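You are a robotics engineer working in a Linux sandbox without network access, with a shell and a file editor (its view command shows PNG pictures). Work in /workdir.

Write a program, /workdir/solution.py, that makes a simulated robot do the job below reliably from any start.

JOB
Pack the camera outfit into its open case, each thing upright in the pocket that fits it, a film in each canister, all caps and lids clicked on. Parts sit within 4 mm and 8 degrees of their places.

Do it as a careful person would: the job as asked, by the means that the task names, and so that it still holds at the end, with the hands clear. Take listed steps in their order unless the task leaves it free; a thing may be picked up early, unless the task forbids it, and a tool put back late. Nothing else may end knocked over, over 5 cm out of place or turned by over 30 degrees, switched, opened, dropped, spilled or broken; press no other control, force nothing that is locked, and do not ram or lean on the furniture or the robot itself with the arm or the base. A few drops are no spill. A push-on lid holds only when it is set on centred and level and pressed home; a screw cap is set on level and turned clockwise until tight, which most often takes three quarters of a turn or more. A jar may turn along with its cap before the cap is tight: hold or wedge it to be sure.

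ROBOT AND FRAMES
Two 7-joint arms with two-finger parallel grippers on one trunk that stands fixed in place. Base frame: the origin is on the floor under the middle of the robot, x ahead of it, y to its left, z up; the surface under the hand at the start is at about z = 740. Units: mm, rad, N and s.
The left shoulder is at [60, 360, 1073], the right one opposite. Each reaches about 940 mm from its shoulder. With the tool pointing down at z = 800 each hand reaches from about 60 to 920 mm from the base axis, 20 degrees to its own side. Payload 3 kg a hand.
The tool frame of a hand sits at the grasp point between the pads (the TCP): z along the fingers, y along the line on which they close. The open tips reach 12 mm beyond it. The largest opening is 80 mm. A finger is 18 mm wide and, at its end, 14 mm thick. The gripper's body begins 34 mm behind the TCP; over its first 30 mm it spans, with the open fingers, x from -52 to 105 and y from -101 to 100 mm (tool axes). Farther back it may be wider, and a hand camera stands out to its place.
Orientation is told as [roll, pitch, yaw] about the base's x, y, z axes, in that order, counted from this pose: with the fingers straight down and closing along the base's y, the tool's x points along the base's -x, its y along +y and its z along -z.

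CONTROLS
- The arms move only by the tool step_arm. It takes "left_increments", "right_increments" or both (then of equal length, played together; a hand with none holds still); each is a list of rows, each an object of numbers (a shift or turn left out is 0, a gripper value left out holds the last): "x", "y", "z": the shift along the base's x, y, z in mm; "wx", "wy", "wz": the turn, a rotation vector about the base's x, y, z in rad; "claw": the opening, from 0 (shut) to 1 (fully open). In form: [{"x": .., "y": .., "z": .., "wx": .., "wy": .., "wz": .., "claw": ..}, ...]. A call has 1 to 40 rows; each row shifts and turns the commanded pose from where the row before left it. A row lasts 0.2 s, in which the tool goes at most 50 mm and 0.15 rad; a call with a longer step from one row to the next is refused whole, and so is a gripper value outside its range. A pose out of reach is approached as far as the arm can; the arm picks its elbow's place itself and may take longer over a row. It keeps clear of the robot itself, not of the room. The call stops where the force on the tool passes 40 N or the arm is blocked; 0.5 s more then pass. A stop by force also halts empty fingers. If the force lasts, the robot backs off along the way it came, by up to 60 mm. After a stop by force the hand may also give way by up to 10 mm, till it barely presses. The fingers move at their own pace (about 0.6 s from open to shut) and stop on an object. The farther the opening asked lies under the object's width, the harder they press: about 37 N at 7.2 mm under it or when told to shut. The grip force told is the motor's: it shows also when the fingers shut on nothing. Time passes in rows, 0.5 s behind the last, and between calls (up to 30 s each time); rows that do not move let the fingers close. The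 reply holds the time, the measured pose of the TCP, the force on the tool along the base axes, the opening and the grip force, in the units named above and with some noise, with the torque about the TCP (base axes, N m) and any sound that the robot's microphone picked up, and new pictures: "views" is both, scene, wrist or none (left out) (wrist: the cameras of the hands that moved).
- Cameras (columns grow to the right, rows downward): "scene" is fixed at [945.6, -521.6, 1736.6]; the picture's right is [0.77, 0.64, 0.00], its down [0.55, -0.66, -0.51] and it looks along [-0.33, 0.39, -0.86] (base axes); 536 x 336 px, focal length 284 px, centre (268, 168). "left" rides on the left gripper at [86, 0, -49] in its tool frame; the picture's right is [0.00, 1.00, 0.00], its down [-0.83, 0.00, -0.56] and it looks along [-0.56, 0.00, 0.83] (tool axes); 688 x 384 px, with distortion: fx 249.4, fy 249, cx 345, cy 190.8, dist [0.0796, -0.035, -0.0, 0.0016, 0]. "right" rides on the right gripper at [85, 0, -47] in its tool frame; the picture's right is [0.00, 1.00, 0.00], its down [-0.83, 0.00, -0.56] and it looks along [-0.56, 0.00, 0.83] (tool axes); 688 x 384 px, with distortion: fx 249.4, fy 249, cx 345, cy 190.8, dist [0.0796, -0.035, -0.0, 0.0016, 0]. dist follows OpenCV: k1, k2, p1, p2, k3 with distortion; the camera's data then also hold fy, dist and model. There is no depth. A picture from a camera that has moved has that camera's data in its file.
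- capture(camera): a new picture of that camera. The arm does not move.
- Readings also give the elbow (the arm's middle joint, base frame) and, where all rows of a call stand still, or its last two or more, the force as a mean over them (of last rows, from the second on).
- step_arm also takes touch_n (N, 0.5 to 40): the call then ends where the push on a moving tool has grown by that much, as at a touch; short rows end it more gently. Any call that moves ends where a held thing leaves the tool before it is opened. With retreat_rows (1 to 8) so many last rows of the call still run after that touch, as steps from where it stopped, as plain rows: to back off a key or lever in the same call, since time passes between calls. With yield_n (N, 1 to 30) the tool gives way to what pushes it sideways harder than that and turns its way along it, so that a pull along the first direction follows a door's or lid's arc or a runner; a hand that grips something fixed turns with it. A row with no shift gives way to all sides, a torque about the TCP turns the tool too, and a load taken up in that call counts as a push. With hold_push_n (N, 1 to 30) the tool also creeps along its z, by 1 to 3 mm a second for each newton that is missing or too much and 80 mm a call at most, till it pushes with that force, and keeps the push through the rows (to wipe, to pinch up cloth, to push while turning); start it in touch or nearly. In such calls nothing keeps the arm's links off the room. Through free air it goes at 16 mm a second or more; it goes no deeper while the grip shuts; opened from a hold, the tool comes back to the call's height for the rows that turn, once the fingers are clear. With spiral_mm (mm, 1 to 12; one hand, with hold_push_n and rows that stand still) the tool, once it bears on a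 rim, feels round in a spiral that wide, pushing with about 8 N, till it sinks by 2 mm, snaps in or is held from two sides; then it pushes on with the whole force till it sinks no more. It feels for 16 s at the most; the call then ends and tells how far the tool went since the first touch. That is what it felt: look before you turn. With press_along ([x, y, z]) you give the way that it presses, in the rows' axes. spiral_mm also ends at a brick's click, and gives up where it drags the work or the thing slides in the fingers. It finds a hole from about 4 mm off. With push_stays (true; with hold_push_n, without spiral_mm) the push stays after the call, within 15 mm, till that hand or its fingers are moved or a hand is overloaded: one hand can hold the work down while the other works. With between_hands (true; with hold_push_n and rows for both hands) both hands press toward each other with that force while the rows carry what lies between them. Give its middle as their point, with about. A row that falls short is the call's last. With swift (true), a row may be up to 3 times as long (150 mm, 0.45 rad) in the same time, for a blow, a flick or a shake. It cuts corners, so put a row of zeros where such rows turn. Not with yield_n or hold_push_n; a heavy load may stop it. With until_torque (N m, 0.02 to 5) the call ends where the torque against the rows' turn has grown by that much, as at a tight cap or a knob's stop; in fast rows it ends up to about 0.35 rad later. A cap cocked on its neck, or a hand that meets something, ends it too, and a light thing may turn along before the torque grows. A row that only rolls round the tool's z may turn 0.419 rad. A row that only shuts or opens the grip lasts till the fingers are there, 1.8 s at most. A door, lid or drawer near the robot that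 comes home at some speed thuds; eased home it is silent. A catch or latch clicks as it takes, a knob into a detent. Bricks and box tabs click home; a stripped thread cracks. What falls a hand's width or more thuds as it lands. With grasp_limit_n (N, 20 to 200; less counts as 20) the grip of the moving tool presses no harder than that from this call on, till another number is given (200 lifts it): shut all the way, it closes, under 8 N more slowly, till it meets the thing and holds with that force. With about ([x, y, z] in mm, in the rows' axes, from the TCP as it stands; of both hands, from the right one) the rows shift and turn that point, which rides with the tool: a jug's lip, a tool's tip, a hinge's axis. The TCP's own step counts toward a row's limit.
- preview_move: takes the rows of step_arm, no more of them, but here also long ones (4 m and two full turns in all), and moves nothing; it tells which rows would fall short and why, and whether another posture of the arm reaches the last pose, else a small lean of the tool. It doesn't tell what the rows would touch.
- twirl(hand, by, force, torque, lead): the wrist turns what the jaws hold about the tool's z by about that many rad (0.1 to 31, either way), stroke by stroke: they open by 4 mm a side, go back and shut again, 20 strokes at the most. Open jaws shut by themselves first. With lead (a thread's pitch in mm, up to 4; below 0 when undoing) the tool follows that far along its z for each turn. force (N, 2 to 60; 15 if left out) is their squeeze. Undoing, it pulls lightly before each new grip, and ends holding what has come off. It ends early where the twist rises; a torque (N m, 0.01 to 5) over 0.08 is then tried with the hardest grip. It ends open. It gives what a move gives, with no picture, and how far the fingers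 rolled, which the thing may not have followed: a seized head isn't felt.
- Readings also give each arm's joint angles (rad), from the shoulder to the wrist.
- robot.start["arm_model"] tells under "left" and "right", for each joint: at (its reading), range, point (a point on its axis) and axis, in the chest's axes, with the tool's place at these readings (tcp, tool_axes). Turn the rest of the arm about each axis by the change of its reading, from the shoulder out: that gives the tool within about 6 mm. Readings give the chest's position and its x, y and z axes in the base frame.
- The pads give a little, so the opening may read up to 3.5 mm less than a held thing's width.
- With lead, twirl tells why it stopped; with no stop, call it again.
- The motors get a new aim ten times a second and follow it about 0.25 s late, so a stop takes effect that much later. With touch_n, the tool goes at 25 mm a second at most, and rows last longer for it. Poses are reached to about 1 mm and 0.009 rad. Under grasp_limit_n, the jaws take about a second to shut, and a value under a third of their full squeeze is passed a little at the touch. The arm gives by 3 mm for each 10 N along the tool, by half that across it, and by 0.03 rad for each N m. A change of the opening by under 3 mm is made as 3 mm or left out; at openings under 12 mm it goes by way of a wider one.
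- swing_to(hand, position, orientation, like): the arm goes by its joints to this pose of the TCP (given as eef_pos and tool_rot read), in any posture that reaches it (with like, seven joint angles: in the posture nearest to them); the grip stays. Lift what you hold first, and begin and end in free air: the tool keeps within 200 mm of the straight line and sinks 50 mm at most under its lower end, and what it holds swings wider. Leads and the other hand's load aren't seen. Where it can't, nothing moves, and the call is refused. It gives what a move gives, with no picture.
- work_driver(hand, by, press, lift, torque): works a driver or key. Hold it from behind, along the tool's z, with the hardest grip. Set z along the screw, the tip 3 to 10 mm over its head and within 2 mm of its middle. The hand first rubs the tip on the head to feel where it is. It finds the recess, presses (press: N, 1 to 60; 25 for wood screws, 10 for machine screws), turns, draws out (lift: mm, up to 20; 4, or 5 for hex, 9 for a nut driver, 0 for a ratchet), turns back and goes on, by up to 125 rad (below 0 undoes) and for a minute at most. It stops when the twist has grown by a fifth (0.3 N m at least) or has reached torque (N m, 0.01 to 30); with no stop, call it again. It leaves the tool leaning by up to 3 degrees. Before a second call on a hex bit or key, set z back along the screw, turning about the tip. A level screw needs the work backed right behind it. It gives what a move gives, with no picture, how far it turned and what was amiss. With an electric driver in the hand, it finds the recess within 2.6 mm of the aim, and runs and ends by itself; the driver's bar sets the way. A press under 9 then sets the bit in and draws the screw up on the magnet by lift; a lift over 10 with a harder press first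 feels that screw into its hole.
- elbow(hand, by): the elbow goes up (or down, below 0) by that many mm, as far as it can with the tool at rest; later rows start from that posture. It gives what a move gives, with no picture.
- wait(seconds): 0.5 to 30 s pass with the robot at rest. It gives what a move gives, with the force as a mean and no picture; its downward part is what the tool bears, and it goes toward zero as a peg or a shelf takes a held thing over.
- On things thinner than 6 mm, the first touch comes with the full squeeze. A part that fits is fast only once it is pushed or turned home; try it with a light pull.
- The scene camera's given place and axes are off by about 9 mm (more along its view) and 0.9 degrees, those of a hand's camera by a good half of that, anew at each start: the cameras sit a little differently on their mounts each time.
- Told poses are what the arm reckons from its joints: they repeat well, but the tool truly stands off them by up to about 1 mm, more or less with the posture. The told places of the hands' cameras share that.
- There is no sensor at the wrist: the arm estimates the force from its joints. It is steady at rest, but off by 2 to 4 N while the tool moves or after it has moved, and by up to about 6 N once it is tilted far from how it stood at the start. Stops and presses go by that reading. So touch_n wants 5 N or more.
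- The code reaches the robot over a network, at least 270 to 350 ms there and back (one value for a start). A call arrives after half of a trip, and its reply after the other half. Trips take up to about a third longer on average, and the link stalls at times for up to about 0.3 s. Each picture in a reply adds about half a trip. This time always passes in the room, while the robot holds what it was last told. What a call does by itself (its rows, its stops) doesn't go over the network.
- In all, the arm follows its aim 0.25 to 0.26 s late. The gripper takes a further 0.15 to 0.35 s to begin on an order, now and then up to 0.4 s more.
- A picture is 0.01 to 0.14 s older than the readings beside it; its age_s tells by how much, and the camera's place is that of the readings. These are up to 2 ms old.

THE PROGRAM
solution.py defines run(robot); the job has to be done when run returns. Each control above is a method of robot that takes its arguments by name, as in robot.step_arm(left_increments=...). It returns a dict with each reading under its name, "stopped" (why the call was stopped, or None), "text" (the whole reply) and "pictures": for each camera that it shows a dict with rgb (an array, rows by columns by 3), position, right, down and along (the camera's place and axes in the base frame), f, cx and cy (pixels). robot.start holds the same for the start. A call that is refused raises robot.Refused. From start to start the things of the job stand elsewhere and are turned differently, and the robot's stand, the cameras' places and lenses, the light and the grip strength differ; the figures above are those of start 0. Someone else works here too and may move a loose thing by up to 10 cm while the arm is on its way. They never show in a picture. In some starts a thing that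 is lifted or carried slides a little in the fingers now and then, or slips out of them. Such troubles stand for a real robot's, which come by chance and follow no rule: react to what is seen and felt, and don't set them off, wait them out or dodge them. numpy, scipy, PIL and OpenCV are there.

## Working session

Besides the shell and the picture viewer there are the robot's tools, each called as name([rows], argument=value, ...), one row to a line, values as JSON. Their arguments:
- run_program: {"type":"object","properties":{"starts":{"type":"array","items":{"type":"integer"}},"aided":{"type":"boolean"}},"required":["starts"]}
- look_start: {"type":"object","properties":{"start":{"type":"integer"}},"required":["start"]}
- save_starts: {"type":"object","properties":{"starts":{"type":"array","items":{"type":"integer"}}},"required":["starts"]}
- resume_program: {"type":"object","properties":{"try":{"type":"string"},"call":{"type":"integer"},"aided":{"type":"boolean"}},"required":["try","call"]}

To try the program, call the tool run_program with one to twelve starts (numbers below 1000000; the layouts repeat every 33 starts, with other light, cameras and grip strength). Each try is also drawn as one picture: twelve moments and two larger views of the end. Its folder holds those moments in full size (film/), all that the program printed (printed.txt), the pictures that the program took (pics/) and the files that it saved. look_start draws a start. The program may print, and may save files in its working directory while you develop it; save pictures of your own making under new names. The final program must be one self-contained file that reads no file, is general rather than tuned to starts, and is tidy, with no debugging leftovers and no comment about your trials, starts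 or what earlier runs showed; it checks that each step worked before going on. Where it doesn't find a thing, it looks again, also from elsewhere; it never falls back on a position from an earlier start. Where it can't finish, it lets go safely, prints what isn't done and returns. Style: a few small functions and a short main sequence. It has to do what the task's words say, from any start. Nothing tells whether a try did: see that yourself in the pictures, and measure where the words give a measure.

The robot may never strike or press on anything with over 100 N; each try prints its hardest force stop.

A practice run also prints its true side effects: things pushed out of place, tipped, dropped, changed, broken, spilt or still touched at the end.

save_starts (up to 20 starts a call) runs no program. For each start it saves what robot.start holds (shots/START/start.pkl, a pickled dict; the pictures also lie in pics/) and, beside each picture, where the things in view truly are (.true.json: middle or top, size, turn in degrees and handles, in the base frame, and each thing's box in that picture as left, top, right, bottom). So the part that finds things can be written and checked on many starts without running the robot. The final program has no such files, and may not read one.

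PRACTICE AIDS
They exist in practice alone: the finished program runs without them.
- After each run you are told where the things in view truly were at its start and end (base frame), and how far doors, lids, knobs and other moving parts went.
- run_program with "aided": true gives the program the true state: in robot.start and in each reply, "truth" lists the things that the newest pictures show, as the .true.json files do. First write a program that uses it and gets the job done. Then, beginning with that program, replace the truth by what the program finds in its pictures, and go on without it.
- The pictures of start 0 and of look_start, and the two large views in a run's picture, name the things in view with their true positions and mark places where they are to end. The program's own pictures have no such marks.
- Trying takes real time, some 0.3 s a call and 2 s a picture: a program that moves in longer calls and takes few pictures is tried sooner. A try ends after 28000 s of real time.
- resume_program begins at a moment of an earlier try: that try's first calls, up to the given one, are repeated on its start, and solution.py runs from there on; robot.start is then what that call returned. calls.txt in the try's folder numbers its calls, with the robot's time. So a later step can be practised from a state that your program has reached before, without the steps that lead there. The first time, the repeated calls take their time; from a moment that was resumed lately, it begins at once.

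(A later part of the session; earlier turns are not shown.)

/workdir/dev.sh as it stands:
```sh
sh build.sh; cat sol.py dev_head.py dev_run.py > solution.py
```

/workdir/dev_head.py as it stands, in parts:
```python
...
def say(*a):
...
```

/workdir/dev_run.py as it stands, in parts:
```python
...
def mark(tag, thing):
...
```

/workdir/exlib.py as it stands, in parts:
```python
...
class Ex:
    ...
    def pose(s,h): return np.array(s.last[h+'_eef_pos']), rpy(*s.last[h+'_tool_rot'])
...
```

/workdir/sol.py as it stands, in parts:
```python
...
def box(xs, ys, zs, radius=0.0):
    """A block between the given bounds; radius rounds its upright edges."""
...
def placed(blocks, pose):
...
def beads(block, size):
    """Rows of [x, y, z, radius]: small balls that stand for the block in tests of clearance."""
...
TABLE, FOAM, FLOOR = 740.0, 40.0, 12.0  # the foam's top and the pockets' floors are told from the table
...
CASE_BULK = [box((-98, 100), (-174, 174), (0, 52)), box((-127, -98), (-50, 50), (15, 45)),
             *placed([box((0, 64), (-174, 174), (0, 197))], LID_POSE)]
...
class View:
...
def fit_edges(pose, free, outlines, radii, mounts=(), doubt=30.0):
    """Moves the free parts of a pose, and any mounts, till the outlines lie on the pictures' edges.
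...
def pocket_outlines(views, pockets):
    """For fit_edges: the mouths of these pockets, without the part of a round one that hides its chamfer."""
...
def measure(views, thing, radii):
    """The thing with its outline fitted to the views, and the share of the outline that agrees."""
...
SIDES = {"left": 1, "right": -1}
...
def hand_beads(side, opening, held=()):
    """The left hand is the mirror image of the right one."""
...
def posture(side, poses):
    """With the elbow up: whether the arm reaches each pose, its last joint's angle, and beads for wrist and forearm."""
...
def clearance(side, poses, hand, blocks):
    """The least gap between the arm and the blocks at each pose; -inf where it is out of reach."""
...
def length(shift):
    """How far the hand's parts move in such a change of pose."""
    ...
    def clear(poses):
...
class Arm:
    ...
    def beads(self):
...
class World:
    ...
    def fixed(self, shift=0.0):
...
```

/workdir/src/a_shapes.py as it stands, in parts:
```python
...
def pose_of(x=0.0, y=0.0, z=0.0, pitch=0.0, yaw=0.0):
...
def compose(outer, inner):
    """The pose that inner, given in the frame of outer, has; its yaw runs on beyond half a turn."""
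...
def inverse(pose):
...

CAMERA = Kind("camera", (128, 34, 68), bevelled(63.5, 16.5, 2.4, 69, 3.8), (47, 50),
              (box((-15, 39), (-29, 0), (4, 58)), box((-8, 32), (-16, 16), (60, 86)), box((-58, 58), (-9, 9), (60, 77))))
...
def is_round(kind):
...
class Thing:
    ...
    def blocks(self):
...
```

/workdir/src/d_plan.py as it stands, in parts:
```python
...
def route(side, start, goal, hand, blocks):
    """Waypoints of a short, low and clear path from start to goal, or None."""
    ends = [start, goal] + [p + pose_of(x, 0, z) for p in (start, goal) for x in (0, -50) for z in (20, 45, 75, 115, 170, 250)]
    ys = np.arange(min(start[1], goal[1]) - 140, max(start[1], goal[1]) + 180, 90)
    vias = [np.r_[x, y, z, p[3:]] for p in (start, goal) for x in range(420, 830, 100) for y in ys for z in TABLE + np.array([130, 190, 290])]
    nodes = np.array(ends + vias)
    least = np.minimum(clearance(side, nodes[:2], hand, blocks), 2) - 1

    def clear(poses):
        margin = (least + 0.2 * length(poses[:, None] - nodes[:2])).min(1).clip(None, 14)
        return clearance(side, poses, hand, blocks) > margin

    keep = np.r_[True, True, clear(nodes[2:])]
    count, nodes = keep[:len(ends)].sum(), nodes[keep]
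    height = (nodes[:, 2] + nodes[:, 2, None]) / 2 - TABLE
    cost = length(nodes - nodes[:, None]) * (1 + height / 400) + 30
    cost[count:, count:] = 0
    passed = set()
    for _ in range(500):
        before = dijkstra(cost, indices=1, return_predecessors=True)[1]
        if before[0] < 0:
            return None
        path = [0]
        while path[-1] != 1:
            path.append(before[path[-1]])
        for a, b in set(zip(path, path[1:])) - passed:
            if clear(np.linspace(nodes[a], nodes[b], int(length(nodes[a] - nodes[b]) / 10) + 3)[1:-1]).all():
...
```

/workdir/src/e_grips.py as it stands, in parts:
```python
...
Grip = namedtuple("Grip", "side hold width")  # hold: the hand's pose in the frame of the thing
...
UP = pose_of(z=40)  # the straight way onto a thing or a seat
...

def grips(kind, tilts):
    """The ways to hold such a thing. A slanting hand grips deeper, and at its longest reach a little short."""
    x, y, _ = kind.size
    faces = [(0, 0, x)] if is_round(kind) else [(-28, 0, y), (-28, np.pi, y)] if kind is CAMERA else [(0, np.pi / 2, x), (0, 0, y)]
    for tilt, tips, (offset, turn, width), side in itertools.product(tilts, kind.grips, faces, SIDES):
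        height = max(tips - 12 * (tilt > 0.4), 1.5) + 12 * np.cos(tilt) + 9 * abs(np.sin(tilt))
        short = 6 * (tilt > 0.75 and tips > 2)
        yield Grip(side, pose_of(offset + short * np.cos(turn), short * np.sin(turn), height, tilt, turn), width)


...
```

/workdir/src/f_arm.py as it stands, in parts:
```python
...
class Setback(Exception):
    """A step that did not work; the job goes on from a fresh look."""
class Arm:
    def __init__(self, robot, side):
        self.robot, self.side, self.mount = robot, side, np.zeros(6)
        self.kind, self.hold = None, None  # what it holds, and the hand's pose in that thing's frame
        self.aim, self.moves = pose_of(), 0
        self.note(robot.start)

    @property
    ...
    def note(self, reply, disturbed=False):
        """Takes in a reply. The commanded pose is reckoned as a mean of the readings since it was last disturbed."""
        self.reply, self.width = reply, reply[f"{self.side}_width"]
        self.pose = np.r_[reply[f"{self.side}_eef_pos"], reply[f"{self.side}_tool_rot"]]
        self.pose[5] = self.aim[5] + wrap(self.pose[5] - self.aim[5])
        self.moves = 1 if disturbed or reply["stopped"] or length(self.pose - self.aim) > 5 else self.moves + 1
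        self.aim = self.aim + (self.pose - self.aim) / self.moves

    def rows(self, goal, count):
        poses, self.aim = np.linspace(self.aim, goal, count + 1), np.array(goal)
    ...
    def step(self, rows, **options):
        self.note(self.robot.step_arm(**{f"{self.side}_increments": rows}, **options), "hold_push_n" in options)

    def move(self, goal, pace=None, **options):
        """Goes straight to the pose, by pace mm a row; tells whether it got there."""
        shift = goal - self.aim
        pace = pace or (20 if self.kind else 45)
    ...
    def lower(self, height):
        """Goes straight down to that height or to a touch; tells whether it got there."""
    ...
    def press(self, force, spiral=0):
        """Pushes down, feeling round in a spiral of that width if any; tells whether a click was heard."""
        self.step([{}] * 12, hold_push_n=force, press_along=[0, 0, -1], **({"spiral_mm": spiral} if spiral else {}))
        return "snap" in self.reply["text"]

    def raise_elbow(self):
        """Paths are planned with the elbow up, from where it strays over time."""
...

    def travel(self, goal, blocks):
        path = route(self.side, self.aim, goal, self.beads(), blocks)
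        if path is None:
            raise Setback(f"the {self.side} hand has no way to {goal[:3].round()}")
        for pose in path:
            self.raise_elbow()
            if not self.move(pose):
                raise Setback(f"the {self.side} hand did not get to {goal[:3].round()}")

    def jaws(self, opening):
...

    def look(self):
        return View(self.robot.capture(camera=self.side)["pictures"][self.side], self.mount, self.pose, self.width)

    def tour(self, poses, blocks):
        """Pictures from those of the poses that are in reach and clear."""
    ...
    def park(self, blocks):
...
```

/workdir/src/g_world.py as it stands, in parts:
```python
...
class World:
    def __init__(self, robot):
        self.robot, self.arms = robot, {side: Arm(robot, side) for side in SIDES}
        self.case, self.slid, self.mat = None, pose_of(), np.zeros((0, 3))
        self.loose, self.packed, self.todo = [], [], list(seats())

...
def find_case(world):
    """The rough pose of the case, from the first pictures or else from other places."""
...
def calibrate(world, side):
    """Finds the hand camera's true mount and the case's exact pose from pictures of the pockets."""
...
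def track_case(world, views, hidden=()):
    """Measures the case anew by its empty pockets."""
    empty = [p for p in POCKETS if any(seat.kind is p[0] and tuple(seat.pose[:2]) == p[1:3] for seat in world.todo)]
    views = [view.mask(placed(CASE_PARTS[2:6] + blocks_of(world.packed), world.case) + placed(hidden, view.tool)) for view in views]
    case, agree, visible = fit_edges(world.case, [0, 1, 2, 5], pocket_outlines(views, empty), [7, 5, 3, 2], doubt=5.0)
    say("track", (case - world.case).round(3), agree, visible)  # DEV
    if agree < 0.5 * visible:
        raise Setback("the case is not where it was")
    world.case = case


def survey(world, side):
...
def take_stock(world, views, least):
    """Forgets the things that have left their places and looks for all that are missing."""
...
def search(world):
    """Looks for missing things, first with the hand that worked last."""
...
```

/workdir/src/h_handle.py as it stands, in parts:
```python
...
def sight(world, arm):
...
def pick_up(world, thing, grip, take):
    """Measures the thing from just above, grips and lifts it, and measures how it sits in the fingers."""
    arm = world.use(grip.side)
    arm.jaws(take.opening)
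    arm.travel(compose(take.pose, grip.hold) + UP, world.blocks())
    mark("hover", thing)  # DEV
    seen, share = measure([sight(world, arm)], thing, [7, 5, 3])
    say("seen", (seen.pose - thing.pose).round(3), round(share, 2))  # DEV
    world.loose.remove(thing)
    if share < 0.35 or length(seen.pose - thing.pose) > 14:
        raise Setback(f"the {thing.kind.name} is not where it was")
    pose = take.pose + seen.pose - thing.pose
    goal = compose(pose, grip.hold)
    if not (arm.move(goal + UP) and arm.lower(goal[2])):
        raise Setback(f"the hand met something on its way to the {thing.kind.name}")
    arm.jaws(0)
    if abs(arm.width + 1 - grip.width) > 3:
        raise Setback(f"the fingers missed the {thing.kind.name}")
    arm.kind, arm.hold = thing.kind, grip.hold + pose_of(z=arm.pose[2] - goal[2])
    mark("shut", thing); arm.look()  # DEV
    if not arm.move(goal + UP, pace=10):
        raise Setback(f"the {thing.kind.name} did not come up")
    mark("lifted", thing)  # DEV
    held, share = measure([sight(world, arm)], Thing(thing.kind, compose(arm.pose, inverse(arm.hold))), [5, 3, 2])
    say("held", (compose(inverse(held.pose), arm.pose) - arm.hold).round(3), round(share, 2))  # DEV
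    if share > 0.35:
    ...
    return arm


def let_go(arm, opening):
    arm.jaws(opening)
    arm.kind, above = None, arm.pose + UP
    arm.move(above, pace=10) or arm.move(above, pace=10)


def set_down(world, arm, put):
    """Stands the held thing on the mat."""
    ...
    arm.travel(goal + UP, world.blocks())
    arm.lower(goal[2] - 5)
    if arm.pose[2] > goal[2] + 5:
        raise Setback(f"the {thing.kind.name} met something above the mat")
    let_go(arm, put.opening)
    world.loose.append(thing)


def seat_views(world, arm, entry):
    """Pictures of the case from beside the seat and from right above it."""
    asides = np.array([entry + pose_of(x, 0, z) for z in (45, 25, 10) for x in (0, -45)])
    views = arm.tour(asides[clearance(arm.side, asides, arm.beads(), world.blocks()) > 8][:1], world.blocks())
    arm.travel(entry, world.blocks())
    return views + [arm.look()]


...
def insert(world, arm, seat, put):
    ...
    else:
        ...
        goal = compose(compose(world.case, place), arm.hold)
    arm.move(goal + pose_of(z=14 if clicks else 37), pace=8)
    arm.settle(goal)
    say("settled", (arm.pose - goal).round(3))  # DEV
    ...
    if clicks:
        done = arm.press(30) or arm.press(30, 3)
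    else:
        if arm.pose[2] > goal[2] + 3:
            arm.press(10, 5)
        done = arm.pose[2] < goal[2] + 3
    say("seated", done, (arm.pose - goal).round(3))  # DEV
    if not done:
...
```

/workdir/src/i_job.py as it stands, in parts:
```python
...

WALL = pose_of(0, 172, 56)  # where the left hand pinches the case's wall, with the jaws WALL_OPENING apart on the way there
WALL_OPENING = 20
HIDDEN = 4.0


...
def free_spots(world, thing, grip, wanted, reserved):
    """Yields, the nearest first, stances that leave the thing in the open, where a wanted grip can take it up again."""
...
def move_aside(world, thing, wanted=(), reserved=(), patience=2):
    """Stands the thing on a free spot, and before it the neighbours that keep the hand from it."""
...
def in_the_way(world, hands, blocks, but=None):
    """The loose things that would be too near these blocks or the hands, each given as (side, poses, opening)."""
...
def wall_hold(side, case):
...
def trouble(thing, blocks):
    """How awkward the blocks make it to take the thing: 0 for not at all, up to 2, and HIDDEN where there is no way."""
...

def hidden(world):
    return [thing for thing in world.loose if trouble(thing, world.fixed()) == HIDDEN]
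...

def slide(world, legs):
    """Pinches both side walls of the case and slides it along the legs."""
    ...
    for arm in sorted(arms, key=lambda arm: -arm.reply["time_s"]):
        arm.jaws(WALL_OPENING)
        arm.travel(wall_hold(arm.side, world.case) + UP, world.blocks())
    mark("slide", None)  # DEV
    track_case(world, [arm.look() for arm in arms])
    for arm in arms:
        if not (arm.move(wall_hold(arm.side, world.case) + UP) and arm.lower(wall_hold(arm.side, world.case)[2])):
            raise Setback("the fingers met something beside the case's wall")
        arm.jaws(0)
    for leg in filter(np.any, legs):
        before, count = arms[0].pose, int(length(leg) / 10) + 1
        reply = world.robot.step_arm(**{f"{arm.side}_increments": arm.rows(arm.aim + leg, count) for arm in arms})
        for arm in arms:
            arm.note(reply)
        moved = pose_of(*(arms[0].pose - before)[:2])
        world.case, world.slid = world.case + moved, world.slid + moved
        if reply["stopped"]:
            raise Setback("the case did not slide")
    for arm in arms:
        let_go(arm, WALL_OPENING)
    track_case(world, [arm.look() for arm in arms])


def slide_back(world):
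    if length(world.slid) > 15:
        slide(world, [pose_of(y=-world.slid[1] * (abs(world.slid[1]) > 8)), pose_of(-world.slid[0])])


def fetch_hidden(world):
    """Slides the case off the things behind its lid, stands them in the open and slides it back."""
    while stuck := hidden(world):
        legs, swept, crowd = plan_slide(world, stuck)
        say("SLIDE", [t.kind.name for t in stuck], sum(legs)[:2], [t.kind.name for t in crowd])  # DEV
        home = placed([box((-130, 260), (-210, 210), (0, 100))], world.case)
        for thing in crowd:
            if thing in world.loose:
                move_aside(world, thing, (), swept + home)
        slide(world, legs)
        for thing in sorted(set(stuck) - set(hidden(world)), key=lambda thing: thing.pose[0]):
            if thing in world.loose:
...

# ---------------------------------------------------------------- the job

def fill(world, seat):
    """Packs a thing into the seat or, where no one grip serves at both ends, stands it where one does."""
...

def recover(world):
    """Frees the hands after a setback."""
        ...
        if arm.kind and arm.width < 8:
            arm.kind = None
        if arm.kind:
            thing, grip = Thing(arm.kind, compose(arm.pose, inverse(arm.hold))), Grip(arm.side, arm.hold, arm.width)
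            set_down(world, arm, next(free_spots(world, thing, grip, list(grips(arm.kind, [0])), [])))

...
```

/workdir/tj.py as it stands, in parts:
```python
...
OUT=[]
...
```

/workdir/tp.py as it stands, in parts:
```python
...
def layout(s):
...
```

```bash
cd /workdir && cp -r src src_v1 && python - <<'E'
import re
def sub(f,a,b,n=1):
    s=open('src/'+f).read()
    assert s.count(a)>=1,(f,a)
    open('src/'+f,'w').write(s.replace(a,b) if n==0 else s.replace(a,b,n))
sub('a_shapes.py','69, 3.8), (47, 50),','69, 3.8), (43, 50),')
sub('e_grips.py','''    x, y, _ = kind.size
    faces = [(0, 0, x)] if is_round(kind) else [(-28, 0, y), (-28, np.pi, y)] if kind is CAMERA else [(0, np.pi / 2, x), (0, 0, y)]
    for tilt, tips, (offset, turn, width), side in itertools.product(tilts, kind.grips, faces, SIDES):
        height = max(tips - 12 * (tilt > 0.4), 1.5) + 12 * np.cos(tilt) + 9 * abs(np.sin(tilt))
        short = 6 * (tilt > 0.75 and tips > 2)
        yield Grip(side, pose_of(offset + short * np.cos(turn), short * np.sin(turn), height, tilt, turn), width)
''','''    for tilt, tips, side in itertools.product(tilts, kind.grips, SIDES):
        height = max(tips - 12 * (tilt > 0.4), 1.5) + 12 * np.cos(tilt) + 9 * abs(np.sin(tilt))
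        short = 6 * (tilt > 0.75 and tips > 2)
        for x, y, turn, width in faces(kind, tilt):
            yield Grip(side, pose_of(x + short * np.cos(turn), y + short * np.sin(turn), height, tilt, turn), width)
''')
sub('e_grips.py','''def grips(kind, tilts):''','''def faces(kind, tilt):
    """Where the jaws may shut on it, as (x, y, turn, width). The camera is held over its mount or, slanting, beside its prism."""
    x, y, _ = kind.size
    if kind is CAMERA:
        return [(-28, 0, np.pi, y)] if tilt > 0.4 else [(8, -6, turn, 46) for turn in (0, np.pi)]
    return [(0, 0, 0, y)] + [(0, 0, np.pi / 2, x)] * (not is_round(kind))


def grips(kind, tilts):''')
# arm
sub('f_arm.py','''        self.aim, self.moves = pose_of(), 0
        self.note(robot.start)
''','''        self.aim, self.moves, self.clicked = pose_of(), 0, False
        self.note(robot.start)
        self.clear = self.pose  # the last pose in free air, to which it retreats
''')
sub('f_arm.py','''        self.aim = self.aim + (self.pose - self.aim) / self.moves
''','''        self.aim = self.aim + (self.pose - self.aim) / self.moves
        self.clicked |= "snap" in reply.get("text", "")
''')
sub('f_arm.py','''        self.note(self.robot.step_arm(**{f"{self.side}_increments": rows}, **options), "hold_push_n" in options)
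''','''        self.note(self.robot.step_arm(**{f"{self.side}_increments": rows}, **options), "hold_push_n" in options)
        if self.kind and ("left the tool" in self.reply["text"] or self.width < self.gripped - 6):
            name, self.kind, self.clear = self.kind.name, None, self.pose
            raise Setback(f"the {name} slipped out of the fingers")
''')
sub('f_arm.py','''        self.kind, self.hold = None, None  # what it holds, and the hand's pose in that thing's frame
''','''        self.kind, self.hold, self.gripped = None, None, 0.0  # what it holds, the hand's pose in that thing's frame, the width
''')
sub('f_arm.py','''        """Pushes down, feeling round in a spiral of that width if any; tells whether a click was heard."""
        self.step([{}] * 12, hold_push_n=force, press_along=[0, 0, -1], **({"spiral_mm": spiral} if spiral else {}))
        return "snap" in self.reply["text"]
''','''        """Pushes down, feeling round in a spiral of that width if any."""
        self.step([{}] * 12, hold_push_n=force, press_along=[0, 0, -1], **({"spiral_mm": spiral} if spiral else {}))

    def retreat(self):
        if not any(length(self.pose - self.clear) < 6 or self.move(self.clear, pace=10) for _ in range(3)):
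            self.clear = self.pose
            raise Setback(f"the {self.side} hand did not come clear")
''')
sub('f_arm.py','''            self.raise_elbow()
            if not self.move(pose):
                raise Setback(f"the {self.side} hand did not get to {goal[:3].round()}")
''','''            if length(pose - self.aim) > 120:
                self.raise_elbow()
            self.reach(pose)
''')
sub('f_arm.py','''    def travel(self, goal, blocks):''','''    def reach(self, pose):
        """Goes straight to a pose in free air."""
        if not self.move(pose):
            raise Setback(f"the {self.side} hand did not get to {pose[:3].round()}")
        self.clear = pose

    def travel(self, goal, blocks):''')
# world
sub('g_world.py','''self.case, self.slid, self.mat = None, pose_of(), np.zeros((0, 3))''','''self.case, self.home, self.mat = None, None, np.zeros((0, 3))''')
sub('g_world.py','''    case, agree, visible = fit_edges(world.case, [0, 1, 2, 5], pocket_outlines(views, empty), [7, 5, 3, 2], doubt=5.0)
    say("track", (case - world.case).round(3), agree, visible)  # DEV
    if agree < 0.5 * visible:
        raise Setback("the case is not where it was")
    world.case = case
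''','''    for radii, doubt in (([7, 5, 3, 2], 5.0), ([30, 22, 15, 10, 7, 5, 3, 2], 30.0)):
        case, agree, visible = fit_edges(world.case, [0, 1, 2, 5], pocket_outlines(views, empty), radii, doubt=doubt)
        say("track", (case - world.case).round(3), agree, visible)  # DEV
        if agree >= 0.5 * visible:
            world.case = case
            return
    raise Setback("the case is not where it was")
''')
# handle
sub('h_handle.py','''    if not (arm.move(goal + UP) and arm.lower(goal[2])):
''','''    arm.reach(goal + UP)
    if not arm.lower(goal[2]):
''')
sub('h_handle.py','''    arm.kind, arm.hold = thing.kind, grip.hold + pose_of(z=arm.pose[2] - goal[2])
    mark("shut", thing); arm.look()  # DEV
    if not arm.move(goal + UP, pace=10):
        raise Setback(f"the {thing.kind.name} did not come up")
''','''    arm.kind, arm.hold, arm.gripped = thing.kind, grip.hold + pose_of(z=arm.pose[2] - goal[2]), arm.width
    arm.retreat()
''')
sub('h_handle.py','''    arm.jaws(opening)
    arm.kind, above = None, arm.pose + UP
    arm.move(above, pace=10) or arm.move(above, pace=10)
''','''    arm.kind = None
    arm.jaws(opening)
    arm.retreat()
''')
sub('h_handle.py','''    arm.lower(goal[2] - 5)
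    if arm.pose[2] > goal[2] + 5:
        raise Setback(f"the {thing.kind.name} met something above the mat")
    let_go(arm, put.opening)
    world.loose.append(thing)
''','''    arm.lower(goal[2] - 12)
    if arm.pose[2] > goal[2] + 18:
        raise Setback(f"the {thing.kind.name} met something above the mat")
    let_go(arm, put.opening)
    mark("set", thing)  # DEV
    seen, share = measure([sight(world, arm)], thing, [7, 5, 3])
    say("stands", (seen.pose - thing.pose).round(3), round(share, 2))  # DEV
    if share < 0.35:
        raise Setback(f"the {thing.kind.name} does not stand where it was put")
    world.loose.append(thing)
''')
sub('h_handle.py','''    arm.move(goal + pose_of(z=14 if clicks else 37), pace=8)
''','''    arm.clear, arm.clicked = goal + UP, False
    arm.move(goal + pose_of(z=14 if clicks else 37), pace=8)
''')
sub('h_handle.py','''        done = arm.press(30) or arm.press(30, 3)
    else:
        if arm.pose[2] > goal[2] + 3:
            arm.press(10, 5)
        done = arm.pose[2] < goal[2] + 3
''','''        for spiral in (0, 3):
            if not arm.clicked:
                arm.press(30, spiral)
    elif arm.pose[2] > goal[2] + 3:
        arm.press(10, 5)
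    done = arm.clicked if clicks else arm.pose[2] < goal[2] + 3
''')
# job
sub('i_job.py','WALL = pose_of(0, 172, 56)','WALL = pose_of(0, 173.6, 56)')
s=open('src/i_job.py').read()
a=s.index('    for arm in arms:\n        if not (arm.move(wall_hold');b=s.index('def fetch_hidden')
s=s[:a]+'''    for arm in arms:
        arm.reach(wall_hold(arm.side, world.case) + UP)
        if not arm.lower(arm.clear[2] - UP[2]):
            raise Setback("the fingers met something beside the case's wall")
        arm.jaws(0)
    for leg in [LIGHTEN, *filter(np.any, legs), -LIGHTEN]:
        count = int(length(leg) / 4) + 1
        for _ in range(calls := count // 40 + 1):
            before = arms[0].pose
            reply = world.robot.step_arm(**{f"{arm.side}_increments": arm.rows(arm.aim + leg / calls, count // calls) for arm in arms})
            moved = pose_of(*(np.subtract(reply["left_eef_pos"], before[:3]))[:2])
            world.case = world.case + moved
            for arm in arms:
                arm.note(reply)
                arm.clear = arm.clear + moved
            if reply["stopped"]:
                raise Setback("the case did not slide")
    for arm in arms:
        let_go(arm, WALL_OPENING)
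    track_case(world, [arm.look() for arm in arms])


def slide_back(world):
    x, y = (world.home - world.case)[:2]
    if np.hypot(x, y) > 20:
        slide(world, [pose_of(y=y * (abs(y) > 8)), pose_of(x)])


'''+s[b:]
s=s.replace('''    while stuck := hidden(world):
''','''    if stuck := hidden(world):
''')
s=s.replace('''WALL_OPENING = 20
''','''WALL_OPENING = 20
LIGHTEN = pose_of(z=4)  # takes some of the case's weight
''')
s=s.replace('''                move_aside(world, thing, (), swept + home)
        slide_back(world)
''','''                move_aside(world, thing, (), swept + home)
    return bool(stuck)
''')
a=s.index('def recover')
s=s[:a]+'''def free_hands(world):
    """Brings both hands clear and empty, whatever the step before has left them in."""
    for arm in world.arms.values():
        if not arm.kind and length(arm.pose - arm.clear) > 6:
            arm.jaws(min(arm.width + 9, 80))
        arm.retreat()
    for arm in world.arms.values():
        if arm.kind:
            thing, grip = Thing(arm.kind, compose(arm.pose, inverse(arm.hold))), Grip(arm.side, arm.hold, arm.width)
            spots = free_spots(world, thing, grip, list(grips(arm.kind, [0])), [])
            if not (put := next(spots, None)):
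                raise Setback(f"found no spot for the {arm.kind.name}")
            set_down(world, arm, put)


def run(robot):
    world = World(robot)
    find_case(world)
    take_stock(world, [view for side in SIDES for view in calibrate(world, side) + survey(world, side)], 0.3)
    world.home, setbacks = world.case, 0
    for _ in range(60):
        try:
            free_hands(world)
            search(world)
            slide_back(world)
            if not world.todo:
                break
            if not fetch_hidden(world):
                fill(world, world.todo[0])
        except Setback as setback:
            print("setback:", setback)
            say("SETBACK", setback)  # DEV
            setbacks += 1
            if setbacks > 6:
                break
    for arm in world.arms.values():
        arm.park(world.blocks())
    print("not packed:", [seat.kind.name for seat in world.todo])
'''
open('src/i_job.py','w').write(s)
E
sh dev.sh; cat tj.py
```

```text
import sol,sys,time,traceback
from tp import *
OUT=[]
sol.say=lambda *a:OUT.append(' '.join(map(str,a)));sol.mark=lambda *a:None
class R:
    def __init__(s):
        s.start={'stopped':None,'time_s':0}
        for h,y in(('left',520),('right',-520)): s.start.update({h+'_width':80,h+'_eef_pos':[340,y,1060],h+'_tool_rot':[0,0,0]})
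def travel(self,goal,blocks):
    path=route(self.side,self.aim,goal,self.beads(),blocks)
    if path is None: raise Setback('no route %s %s %s'%(self.side,self.aim.round(2),goal.round(2)))
    self.aim=self.pose=goal.copy()
Arm.travel=travel
def pick_up(w,t,g,take):
    a=w.use(g.side);a.width=take.opening;a.travel(compose(take.pose,g.hold)+UP,w.blocks());w.loose.remove(t);a.kind,a.hold,a.width=t.kind,g.hold,g.width;return a
def set_down(w,a,put):
    a.travel(compose(put.pose,a.hold)+UP,w.blocks());w.loose.append(Thing(a.kind,put.pose));a.kind=None;a.width=put.opening
def insert(w,a,seat,put):
    a.travel(compose(put.pose,a.hold)+UP,w.blocks());a.kind=None;a.width=put.opening;w.todo.remove(seat);w.packed.append(seat)
def slide(w,legs):
    for a in w.arms.values(): a.width=20;a.travel(wall_hold(a.side,w.case)+UP,w.blocks());a.aim=a.pose=a.aim+sum(legs)
    w.case=w.case+sum(legs);w.slid=w.slid+sum(legs)
sol.pick_up,sol.set_down,sol.insert,sol.slide=pick_up,set_down,insert,slide
def world(s,seed=0):
    w=World(R());w.case,w.loose=layout(s);rng=np.random.default_rng(s+100*seed)
    w.mat=np.array([(x,y,740.) for x in range(230,1060,24) for y in range(-520,521,24)])
    for k in w.missing():
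        while 1:
            p=pose_of(rng.uniform(400,900),w.case[1]-rng.uniform(100,550),740)
            if np.hypot(p[0]-60,p[1]+360)<860 and distance(p[None,:3]+[0,0,5],placed(CASE_BULK,w.case)+blocks_of(w.loose))[0]>62: break
        w.loose.append(Thing(k,p))
    return w
if __name__=='__main__':
  for s in map(int,sys.argv[2:]) if sys.argv[2:] else range(33):
    w=world(s);OUT.clear();t=time.time();err=''
    try:
        n=0
        while w.todo and n<40: fetch_hidden(w);fill(w,w.todo[0]);n+=1
    except Setback as e: err='FAIL %s'%e
    print(s,'%.0fs'%(time.time()-t),'aside',sum('ASIDE' in o for o in OUT),[o[6:] for o in OUT if 'SLIDE' in o],'left',len(w.todo),err,flush=True)
    if sys.argv[1]=='v': print('\n'.join(OUT))
```

```bash
cd /workdir && python - <<'E'
s=open('src/i_job.py').read()
a=s.index('def hidden(world)');b=s.index('def slide(world')
s=s[:a]+'''def sweep(world, legs):
    """What sliding the case along the legs takes: the hands' poses and the room that the case sweeps."""
    shifts = np.vstack([np.linspace(0, legs[0], 5), np.linspace(legs[0], sum(legs), 5)])
    hands = [(side, wall_hold(side, world.case) + np.vstack([shifts, UP, sum(legs) + UP]), WALL_OPENING) for side in SIDES]
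    room = [block for shift in shifts for block in placed(CASE_BULK, world.case + shift)]
    return hands, room


def plan_slide(world, stuck):
    """The legs of the slide that frees most of these things with least clearing."""
    options = []
    for x, y in itertools.product((-60, -100, -140, -180), (0, 70, -70, 140, -140, 210, -210)):
        legs = [pose_of(x), pose_of(y=y)]
        hands, room = sweep(world, legs)
        crowd = in_the_way(world, hands, room)
        if all(posture(side, poses)[0].all() for side, poses, _ in hands) and not set(crowd) & set(stuck):
            troubles = [trouble(thing, world.fixed(sum(legs))) for thing in stuck]
            if min(troubles) < HIDDEN:
                options.append((sum(troubles) + 0.7 * len(crowd) + (abs(y) - x / 2) / 250, legs))
    if not options:
        raise Setback("found no way to the things behind the lid")
    return min(options, key=lambda option: option[0])[1]


'''+s[b:]
a=s.index('def slide_back');b=s.index('# ---------------------------------------------------------------- the job')
s=s[:a]+'''def make_room(world):
    """Slides the case off any things behind its lid, stands them in the open and slides it back; tells whether it had to."""
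    x, y = (world.home - world.case)[:2]
    away = np.hypot(x, y) > 25
    stuck = [thing for thing in world.loose if trouble(thing, world.fixed(pose_of(x, y))) == HIDDEN]
    if not (away or stuck):
        return False
    legs = [pose_of(y=y), pose_of(x)] if away else plan_slide(world, stuck)
    say("SLIDE", [t.kind.name for t in stuck], sum(legs)[:2])  # DEV
    hands, room = sweep(world, legs)
    freed = sorted((thing for thing in stuck if trouble(thing, world.fixed()) < HIDDEN), key=lambda thing: thing.pose[0])
    for thing in freed + in_the_way(world, hands, room):
        if thing in world.loose:
            move_aside(world, thing, (), room + placed([box((-130, 260), (-210, 210), (0, 100))], world.home))
    slide(world, legs)
    return True


'''+s[b:]
s=s.replace('''            slide_back(world)
            if not world.todo:
                break
            if not fetch_hidden(world):
                fill(world, world.todo[0])
''','''            if make_room(world):
                continue
            if not world.todo:
                break
            fill(world, world.todo[0])
''')
s=s.replace("for leg in [LIGHTEN, *filter(np.any, legs), -LIGHTEN]:","for leg in [LIGHTEN, *(leg for leg in legs if length(leg) > 6), -LIGHTEN]:")
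open('src/i_job.py','w').write(s)
s=open('tj.py').read()
s=s.replace(";w.slid=w.slid+sum(legs)","").replace("w.case,w.loose=layout(s);","w.case,w.loose=layout(s);w.home=w.case;")
s=s.replace("while w.todo and n<40: fetch_hidden(w);fill(w,w.todo[0]);n+=1","while w.todo and n<40: make_room(w) or fill(w,w.todo[0]);n+=1")
s=s.replace("""    a.travel(compose(put.pose,a.hold)+UP,w.blocks());a.kind=None;a.width=put.opening;w.todo""","""    entry=compose(put.pose,a.hold)+UP;asides=np.array([entry+pose_of(x,0,z) for z in (45,25,10) for x in (0,-45)])
    for p in asides[clearance(a.side,asides,a.beads(),w.blocks())>8][:1]: a.travel(p,w.blocks())
    a.travel(entry,w.blocks());a.kind=None;a.width=put.opening;w.todo""")
s=s.replace("[o[6:] for o in OUT if 'SLIDE' in o],","[o[6:] for o in OUT if 'SLIDE' in o],[o[5:] for o in OUT if 'PACK camera' in o],sum('ASIDE camera' in o for o in OUT),")
open('tj.py','w').write(s)
E
sh dev.sh; nproc; free -g | head -2; (seq 0 32 | OMP_NUM_THREADS=1 xargs -P $(nproc) -n 1 python tj.py q > tj.out 2>&1); sort -n tj.out | sed 's/  */ /g' | cut -c1-250
```

```text
2
               total        used        free      shared  buff/cache   available
Mem:               3           0           3           0           0           3
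Still running in the background as job /tmp/bash_jobs.1000/77b930e30365 (pid 2924).
```

```bash
cd /workdir && sort -n tj.out | sed 's/  */ /g; s/ 0\.//g' | cut -c1-220
```

```text
0 33s aside 3 ["['light meter', 'canister'] [-60.]", "['light meter', 'canister'] [60.]"] ['camera [568. 296.] left [55. 3.14] 4.0 6.0'] 0 left 0 
1 22s aside 2 [] ['camera [630. 494.] left [55. 3.14] 4.0 6.0'] 0 left 2 FAIL no route left [750. 215. 847. 1.57] [848. 404. 846. -2.01]
2 48s aside 5 ["['medium lens cap'] [-60. 70.]", "['medium lens cap'] [ 60. -70.]"] ['camera [615. 482.] left [55. 3.14] 4.0 6.0'] 0 left 0 
3 44s aside 7 ["['light meter', 'long lens'] [-100. -140.]", "['light meter', 'long lens'] [100. 140.]"] ['camera [726. 353.] left [55. 3.14] 4.0 6.0'] 0 left 0 
4 27s aside 1 [] ['camera [625. 432.] left [55. 3.14] 4.0 6.0'] 0 left 0 
5 37s aside 7 ["['flash unit'] [ -60. -210.]", "['flash unit'] [ 60. 210.]"] ['camera [715. 476.] left [55. 3.14] 4.0 6.0'] 0 left 0 
6 34s aside 5 ["['film', 'film'] [-60. 140.]", "['film', 'film'] [ 60. -140.]"] ['camera [398. 200.] left [55. 3.14] 4.0 6.0'] 1 left 0 
7 40s aside 7 ["['long lens', 'film'] [-60. 140.]", "['long lens', 'film'] [ 60. -140.]", "['long lens'] [-180. -140.]", "['long lens'] [180. 140.]"] ['camera [664. 494.] left [55. 3.14] 4.0 6.0'] 0 left 0 
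8 21s aside 0 [] ['camera [784. 514.] left [55. 3.14] 4.0 6.0'] 0 left 0 
9 36s aside 5 ["['short lens', 'canister'] [-60. 70.]", "['short lens', 'canister'] [ 60. -70.]", "['short lens'] [-60. -70.]", "['short lens'] [60. 70.]"] ['camera [614. 416.] left [55. 3.14] 4.0 6.0'] 1 left 0 
10 32s aside 5 ["['canister', 'film'] [-60. 140.]", "['canister', 'film'] [ 60. -140.]"] ['camera [430. 284.] left [55. 3.14] 4.0 6.0'] 0 left 0 
11 41s aside 5 ["['light meter', 'long lens'] [-180. -70.]", "['light meter', 'long lens'] [180. 70.]"] ['camera [700. 428.] left [55. 3.14] 4.0 6.0'] 0 left 0 
12 27s aside 3 ["['long lens'] [-60. -70.]", "['long lens'] [60. 70.]"] ['camera [815. 454.] left [55. 3.14] 4.0 6.0'] 0 left 0 
13 225s aside 4 ["['long lens', 'film'] [-140. 140.]", "['long lens', 'film'] [ 140. -140.]"] ['camera [494. 464.] left [55. 3.14] 4.0 6.0'] 1 left 0 
14 64s aside 6 ["['flash unit', 'large lens cap'] [-180. 70.]", "['flash unit', 'large lens cap'] [180. -70.]", "['flash unit'] [-60. -70.]", "['flash unit'] [60. 70.]"] ['camera [718. 452.] left [55. 3.14] 4.0 6.0'] 0 l
15 68s aside 10 ["['light meter', 'canister', 'film', 'film'] [-60. 210.]", "['light meter', 'canister', 'film', 'film'] [ 60. -210.]", "['light meter'] [-100. -210.]", "['light meter'] [100. 210.]"] ['camera [662. 440.]
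16 52s aside 9 ["['camera', 'canister', 'film'] [-180. 70.]", "['camera', 'canister', 'film'] [180. -70.]", "['camera'] [-140. -70.]", "['camera'] [140. 70.]"] ['camera [806. 416.] left [55. 3.14] 4.0 6.0'] 1 left 0 
17 46s aside 5 ["['short lens'] [-180. -140.]", "['short lens'] [180. 140.]"] ['camera [710. 272.] left [55. 3.14] 4.0 6.0'] 1 left 0 
18 22s aside 0 [] ['camera [656. 369.] left [55. 3.14] 4.0 6.0'] 0 left 0 
19 25s aside 2 ["['long lens'] [-60. -70.]", "['long lens'] [60. 70.]"] ['camera [509. 629.] left [55. 3.14] 4.0 6.0'] 0 left 0 
20 33s aside 6 ["['canister', 'small lens cap'] [-60. 210.]", "['canister', 'small lens cap'] [ 60. -210.]"] ['camera [398. 200.] left [55. 3.14] 4.0 6.0'] 2 left 0 
21 61s aside 6 ["['light meter', 'small lens cap'] [-60.]", "['light meter', 'small lens cap'] [60.]", "['light meter'] [-60. -70.]", "['light meter'] [60. 70.]"] ['camera [559. 218.] left [55. 3.14] 4.0 6.0'] 0 left 0 
22 35s aside 6 ["['medium lens', 'canister'] [-180. 70.]", "['medium lens', 'canister'] [180. -70.]"] ['camera [638. 344.] left [55. 3.14] 4.0 6.0'] 1 left 0 
23 26s aside 4 ["['canister'] [-140. 70.]", "['canister'] [140. -70.]"] ['camera [614. 464.] left [55. 3.14] 4.0 6.0'] 1 left 0 
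24 27s aside 4 ["['film'] [-60. 140.]", "['film'] [ 60. -140.]"] ['camera [494. 392.] left [55. 3.14] 4.0 6.0'] 1 left 0 
25 32s aside 5 ["['film'] [-100. 70.]", "['film'] [100. -70.]"] ['camera [377. 166.] left [55. 3.14] 4.0 6.0'] 0 left 0 
26 38s aside 3 ["['flash unit'] [-180.]", "['flash unit'] [180.]"] ['camera [642. 340.] left [55. 3.14] 4.0 6.0'] 0 left 0 
27 36s aside 6 ["['large lens cap', 'canister lid'] [-180. 140.]", "['large lens cap', 'canister lid'] [ 180. -140.]"] ['camera [764. 393.] left [55. 3.14] 4.0 6.0'] 0 left 0 
28 30s aside 7 ["['canister', 'film'] [-60. 210.]", "['canister', 'film'] [ 60. -210.]"] ['camera [474. 380.] left [55. 3.14] 4.0 6.0'] 0 left 0 
29 35s aside 5 ["['film', 'canister'] [-60. 140.]", "['film', 'canister'] [ 60. -140.]"] ['camera [590. 392.] left [55. 3.14] 4.0 6.0'] 1 left 0 
30 32s aside 4 ["['long lens'] [ -60. -140.]", "['long lens'] [ 60. 140.]"] ['camera [719. 372.] left [55. 3.14] 4.0 6.0'] 0 left 0 
31 38s aside 4 ["['film'] [-60. 140.]", "['film'] [ 60. -140.]"] ['camera [638. 488.] left [55. 3.14] 4.0 6.0'] 1 left 0 
32 37s aside 3 ["['long lens'] [-100.]", "['long lens'] [100.]"] ['camera [662. 272.] left [55. 3.14] 4.0 6.0'] 1 left 0 
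```

```bash
cd /workdir && python - <<'E'
def sub(f,a,b):
    s=open('src/'+f).read()
    assert s.count(a)>=1,(f,a)
    open('src/'+f,'w').write(s.replace(a,b,1))
sub('d_plan.py','''    ys = np.arange(''','''    ends += [pose_of(480, 250 * SIDES[side], TABLE + 290, yaw=p[5]) for p in (start, goal)]
    ys = np.arange(''')
sub('d_plan.py','for _ in range(500):','for _ in range(1500):')
E
sh dev.sh; python tj.py q 1 | cut -c1-200
```

```text
1 24s aside 2 [] ['camera [630. 494.] left [55.    0.    0.    3.14] 4.0 6.0'] 0 left 2 FAIL no route left [750.   215.   847.     0.     0.     1.57] [848.   404.   846.     0.     0.    -2.01]
```

```bash
cd /workdir && cat > t1.py <<'E'
from tj import *
w=world(1)
try:
    while w.todo: make_room(w) or fill(w,w.todo[0])
except Setback as e: print(e)
print(OUT[-3:]);a=w.arms['left'];print(a.aim,a.width,w.case,[(t.kind.name,t.pose) for t in w.loose])
goal=pose_of(848,404,846,yaw=-2.01)
P=np.array([a.aim,goal]+[a.aim+pose_of(x,0,z) for x in (0,-25,-50,-80) for z in (0,10,20,45)])
print(clearance('left',P,a.beads(),w.blocks()).round(1), posture('left',P)[:2])
E
python t1.py
```

```text
no route left [750.   215.   847.     0.     0.     1.57] [848.   404.   846.     0.     0.    -2.01]
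['PACK large lens cap [ 443. -258.] left [13.5  0.   0.   0. ] 6.0 4.5', 'PACK camera [630. 494.] left [55.    0.    0.    3.14] 4.0 6.0', 'PACK flash unit [848. 404.] left [66.    0.    0.    1.57] 6.0 6.0']
[750.   215.   847.     0.     0.     1.57] 48 [706. 135. 740.   0.   0.   0.] [('light meter', array([756.  , 599.  , 740.  ,   0.  ,   0.  ,  -2.64])), ('flash unit', array([848.  , 404.  , 740.  ,   0.  ,   0.  ,  -0.44]))]
[ 2.2 16.2  2.2 -1.1 -6.5 -9.1 -3.   7.  17.  13.9  2.2  8.7 18.  20.  20.  20.  20.  20. ] (array([ True,  True,  True,  True,  True,  True,  True,  True,  True,  True,  True,  True,  True,  True,  True,  True,  True,  True]), array([ 1.78, -2.07,  1.78,  1.78,  1.78,  1.78,  1.79,  1.79,  1.79,  1.79,  1.79,  1.79,  1.79,  1.79,  1.8 ,  1.8 ,  1.8 ,  1.8 ]))
```

```bash
cd /workdir && python - <<'E'
def sub(f,a,b):
    s=open(f).read()
    assert s.count(a)>=1,(f,a)
    open(f,'w').write(s.replace(a,b,1))
sub('src/f_arm.py','''    def look(self):''','''    def nearby(self, pose, heights, hand, blocks):
        """The first roomy pose, if any, at these heights above the given one or a little nearer to the robot."""
        poses = np.array([pose + pose_of(x, 0, z) for z in heights for x in (0, -45)])
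        return poses[clearance(self.side, poses, hand, blocks) > 8][:1]

    def spread(self, opening, blocks):
        """Sets the jaws, having first moved to where nothing lies between or beside them."""
        half = max(self.width, opening) / 2 + 14
        for pose in self.nearby(self.aim, (0, 15, 30, 60), hand_beads(self.side, opening, [box((-9, 9), (-half, half), (-12, 7))]), blocks):
            if length(pose - self.aim) > 1:
                self.travel(pose, blocks)
        self.jaws(opening)

    def look(self):''')
sub('src/h_handle.py','''    arm.jaws(take.opening)
''','''    arm.spread(take.opening, world.blocks())
''')
sub('src/h_handle.py','''    asides = np.array([entry + pose_of(x, 0, z) for z in (45, 25, 10) for x in (0, -45)])
    views = arm.tour(asides[clearance(arm.side, asides, arm.beads(), world.blocks()) > 8][:1], world.blocks())
''','''    views = arm.tour(arm.nearby(entry, (45, 25, 10), arm.beads(), world.blocks()), world.blocks())
''')
sub('src/i_job.py','''        arm.jaws(WALL_OPENING)
''','''        arm.spread(WALL_OPENING, world.blocks())
''')
sub('tj.py',"a.width=take.opening;a.travel","a.spread(take.opening,w.blocks());a.travel")
sub('tj.py',"a.width=20;","a.spread(20,w.blocks());")
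sub('tj.py',"Arm.travel=travel\n","Arm.travel=travel;Arm.jaws=lambda s,o:setattr(s,'width',o)\n")
E
sh dev.sh; (python tj.py q 1 & python tj.py q 32; wait) | cut -c1-200
```

```text
1 23s aside 2 [] ['camera [630. 494.] left [55.    0.    0.    3.14] 4.0 6.0'] 0 left 0 
32 36s aside 3 ["['long lens'] [-100.    0.]", "['long lens'] [100.   0.]"] ['camera [662. 272.] left [55.    0.    0.    3.14] 4.0 6.0'] 1 left 0 
```

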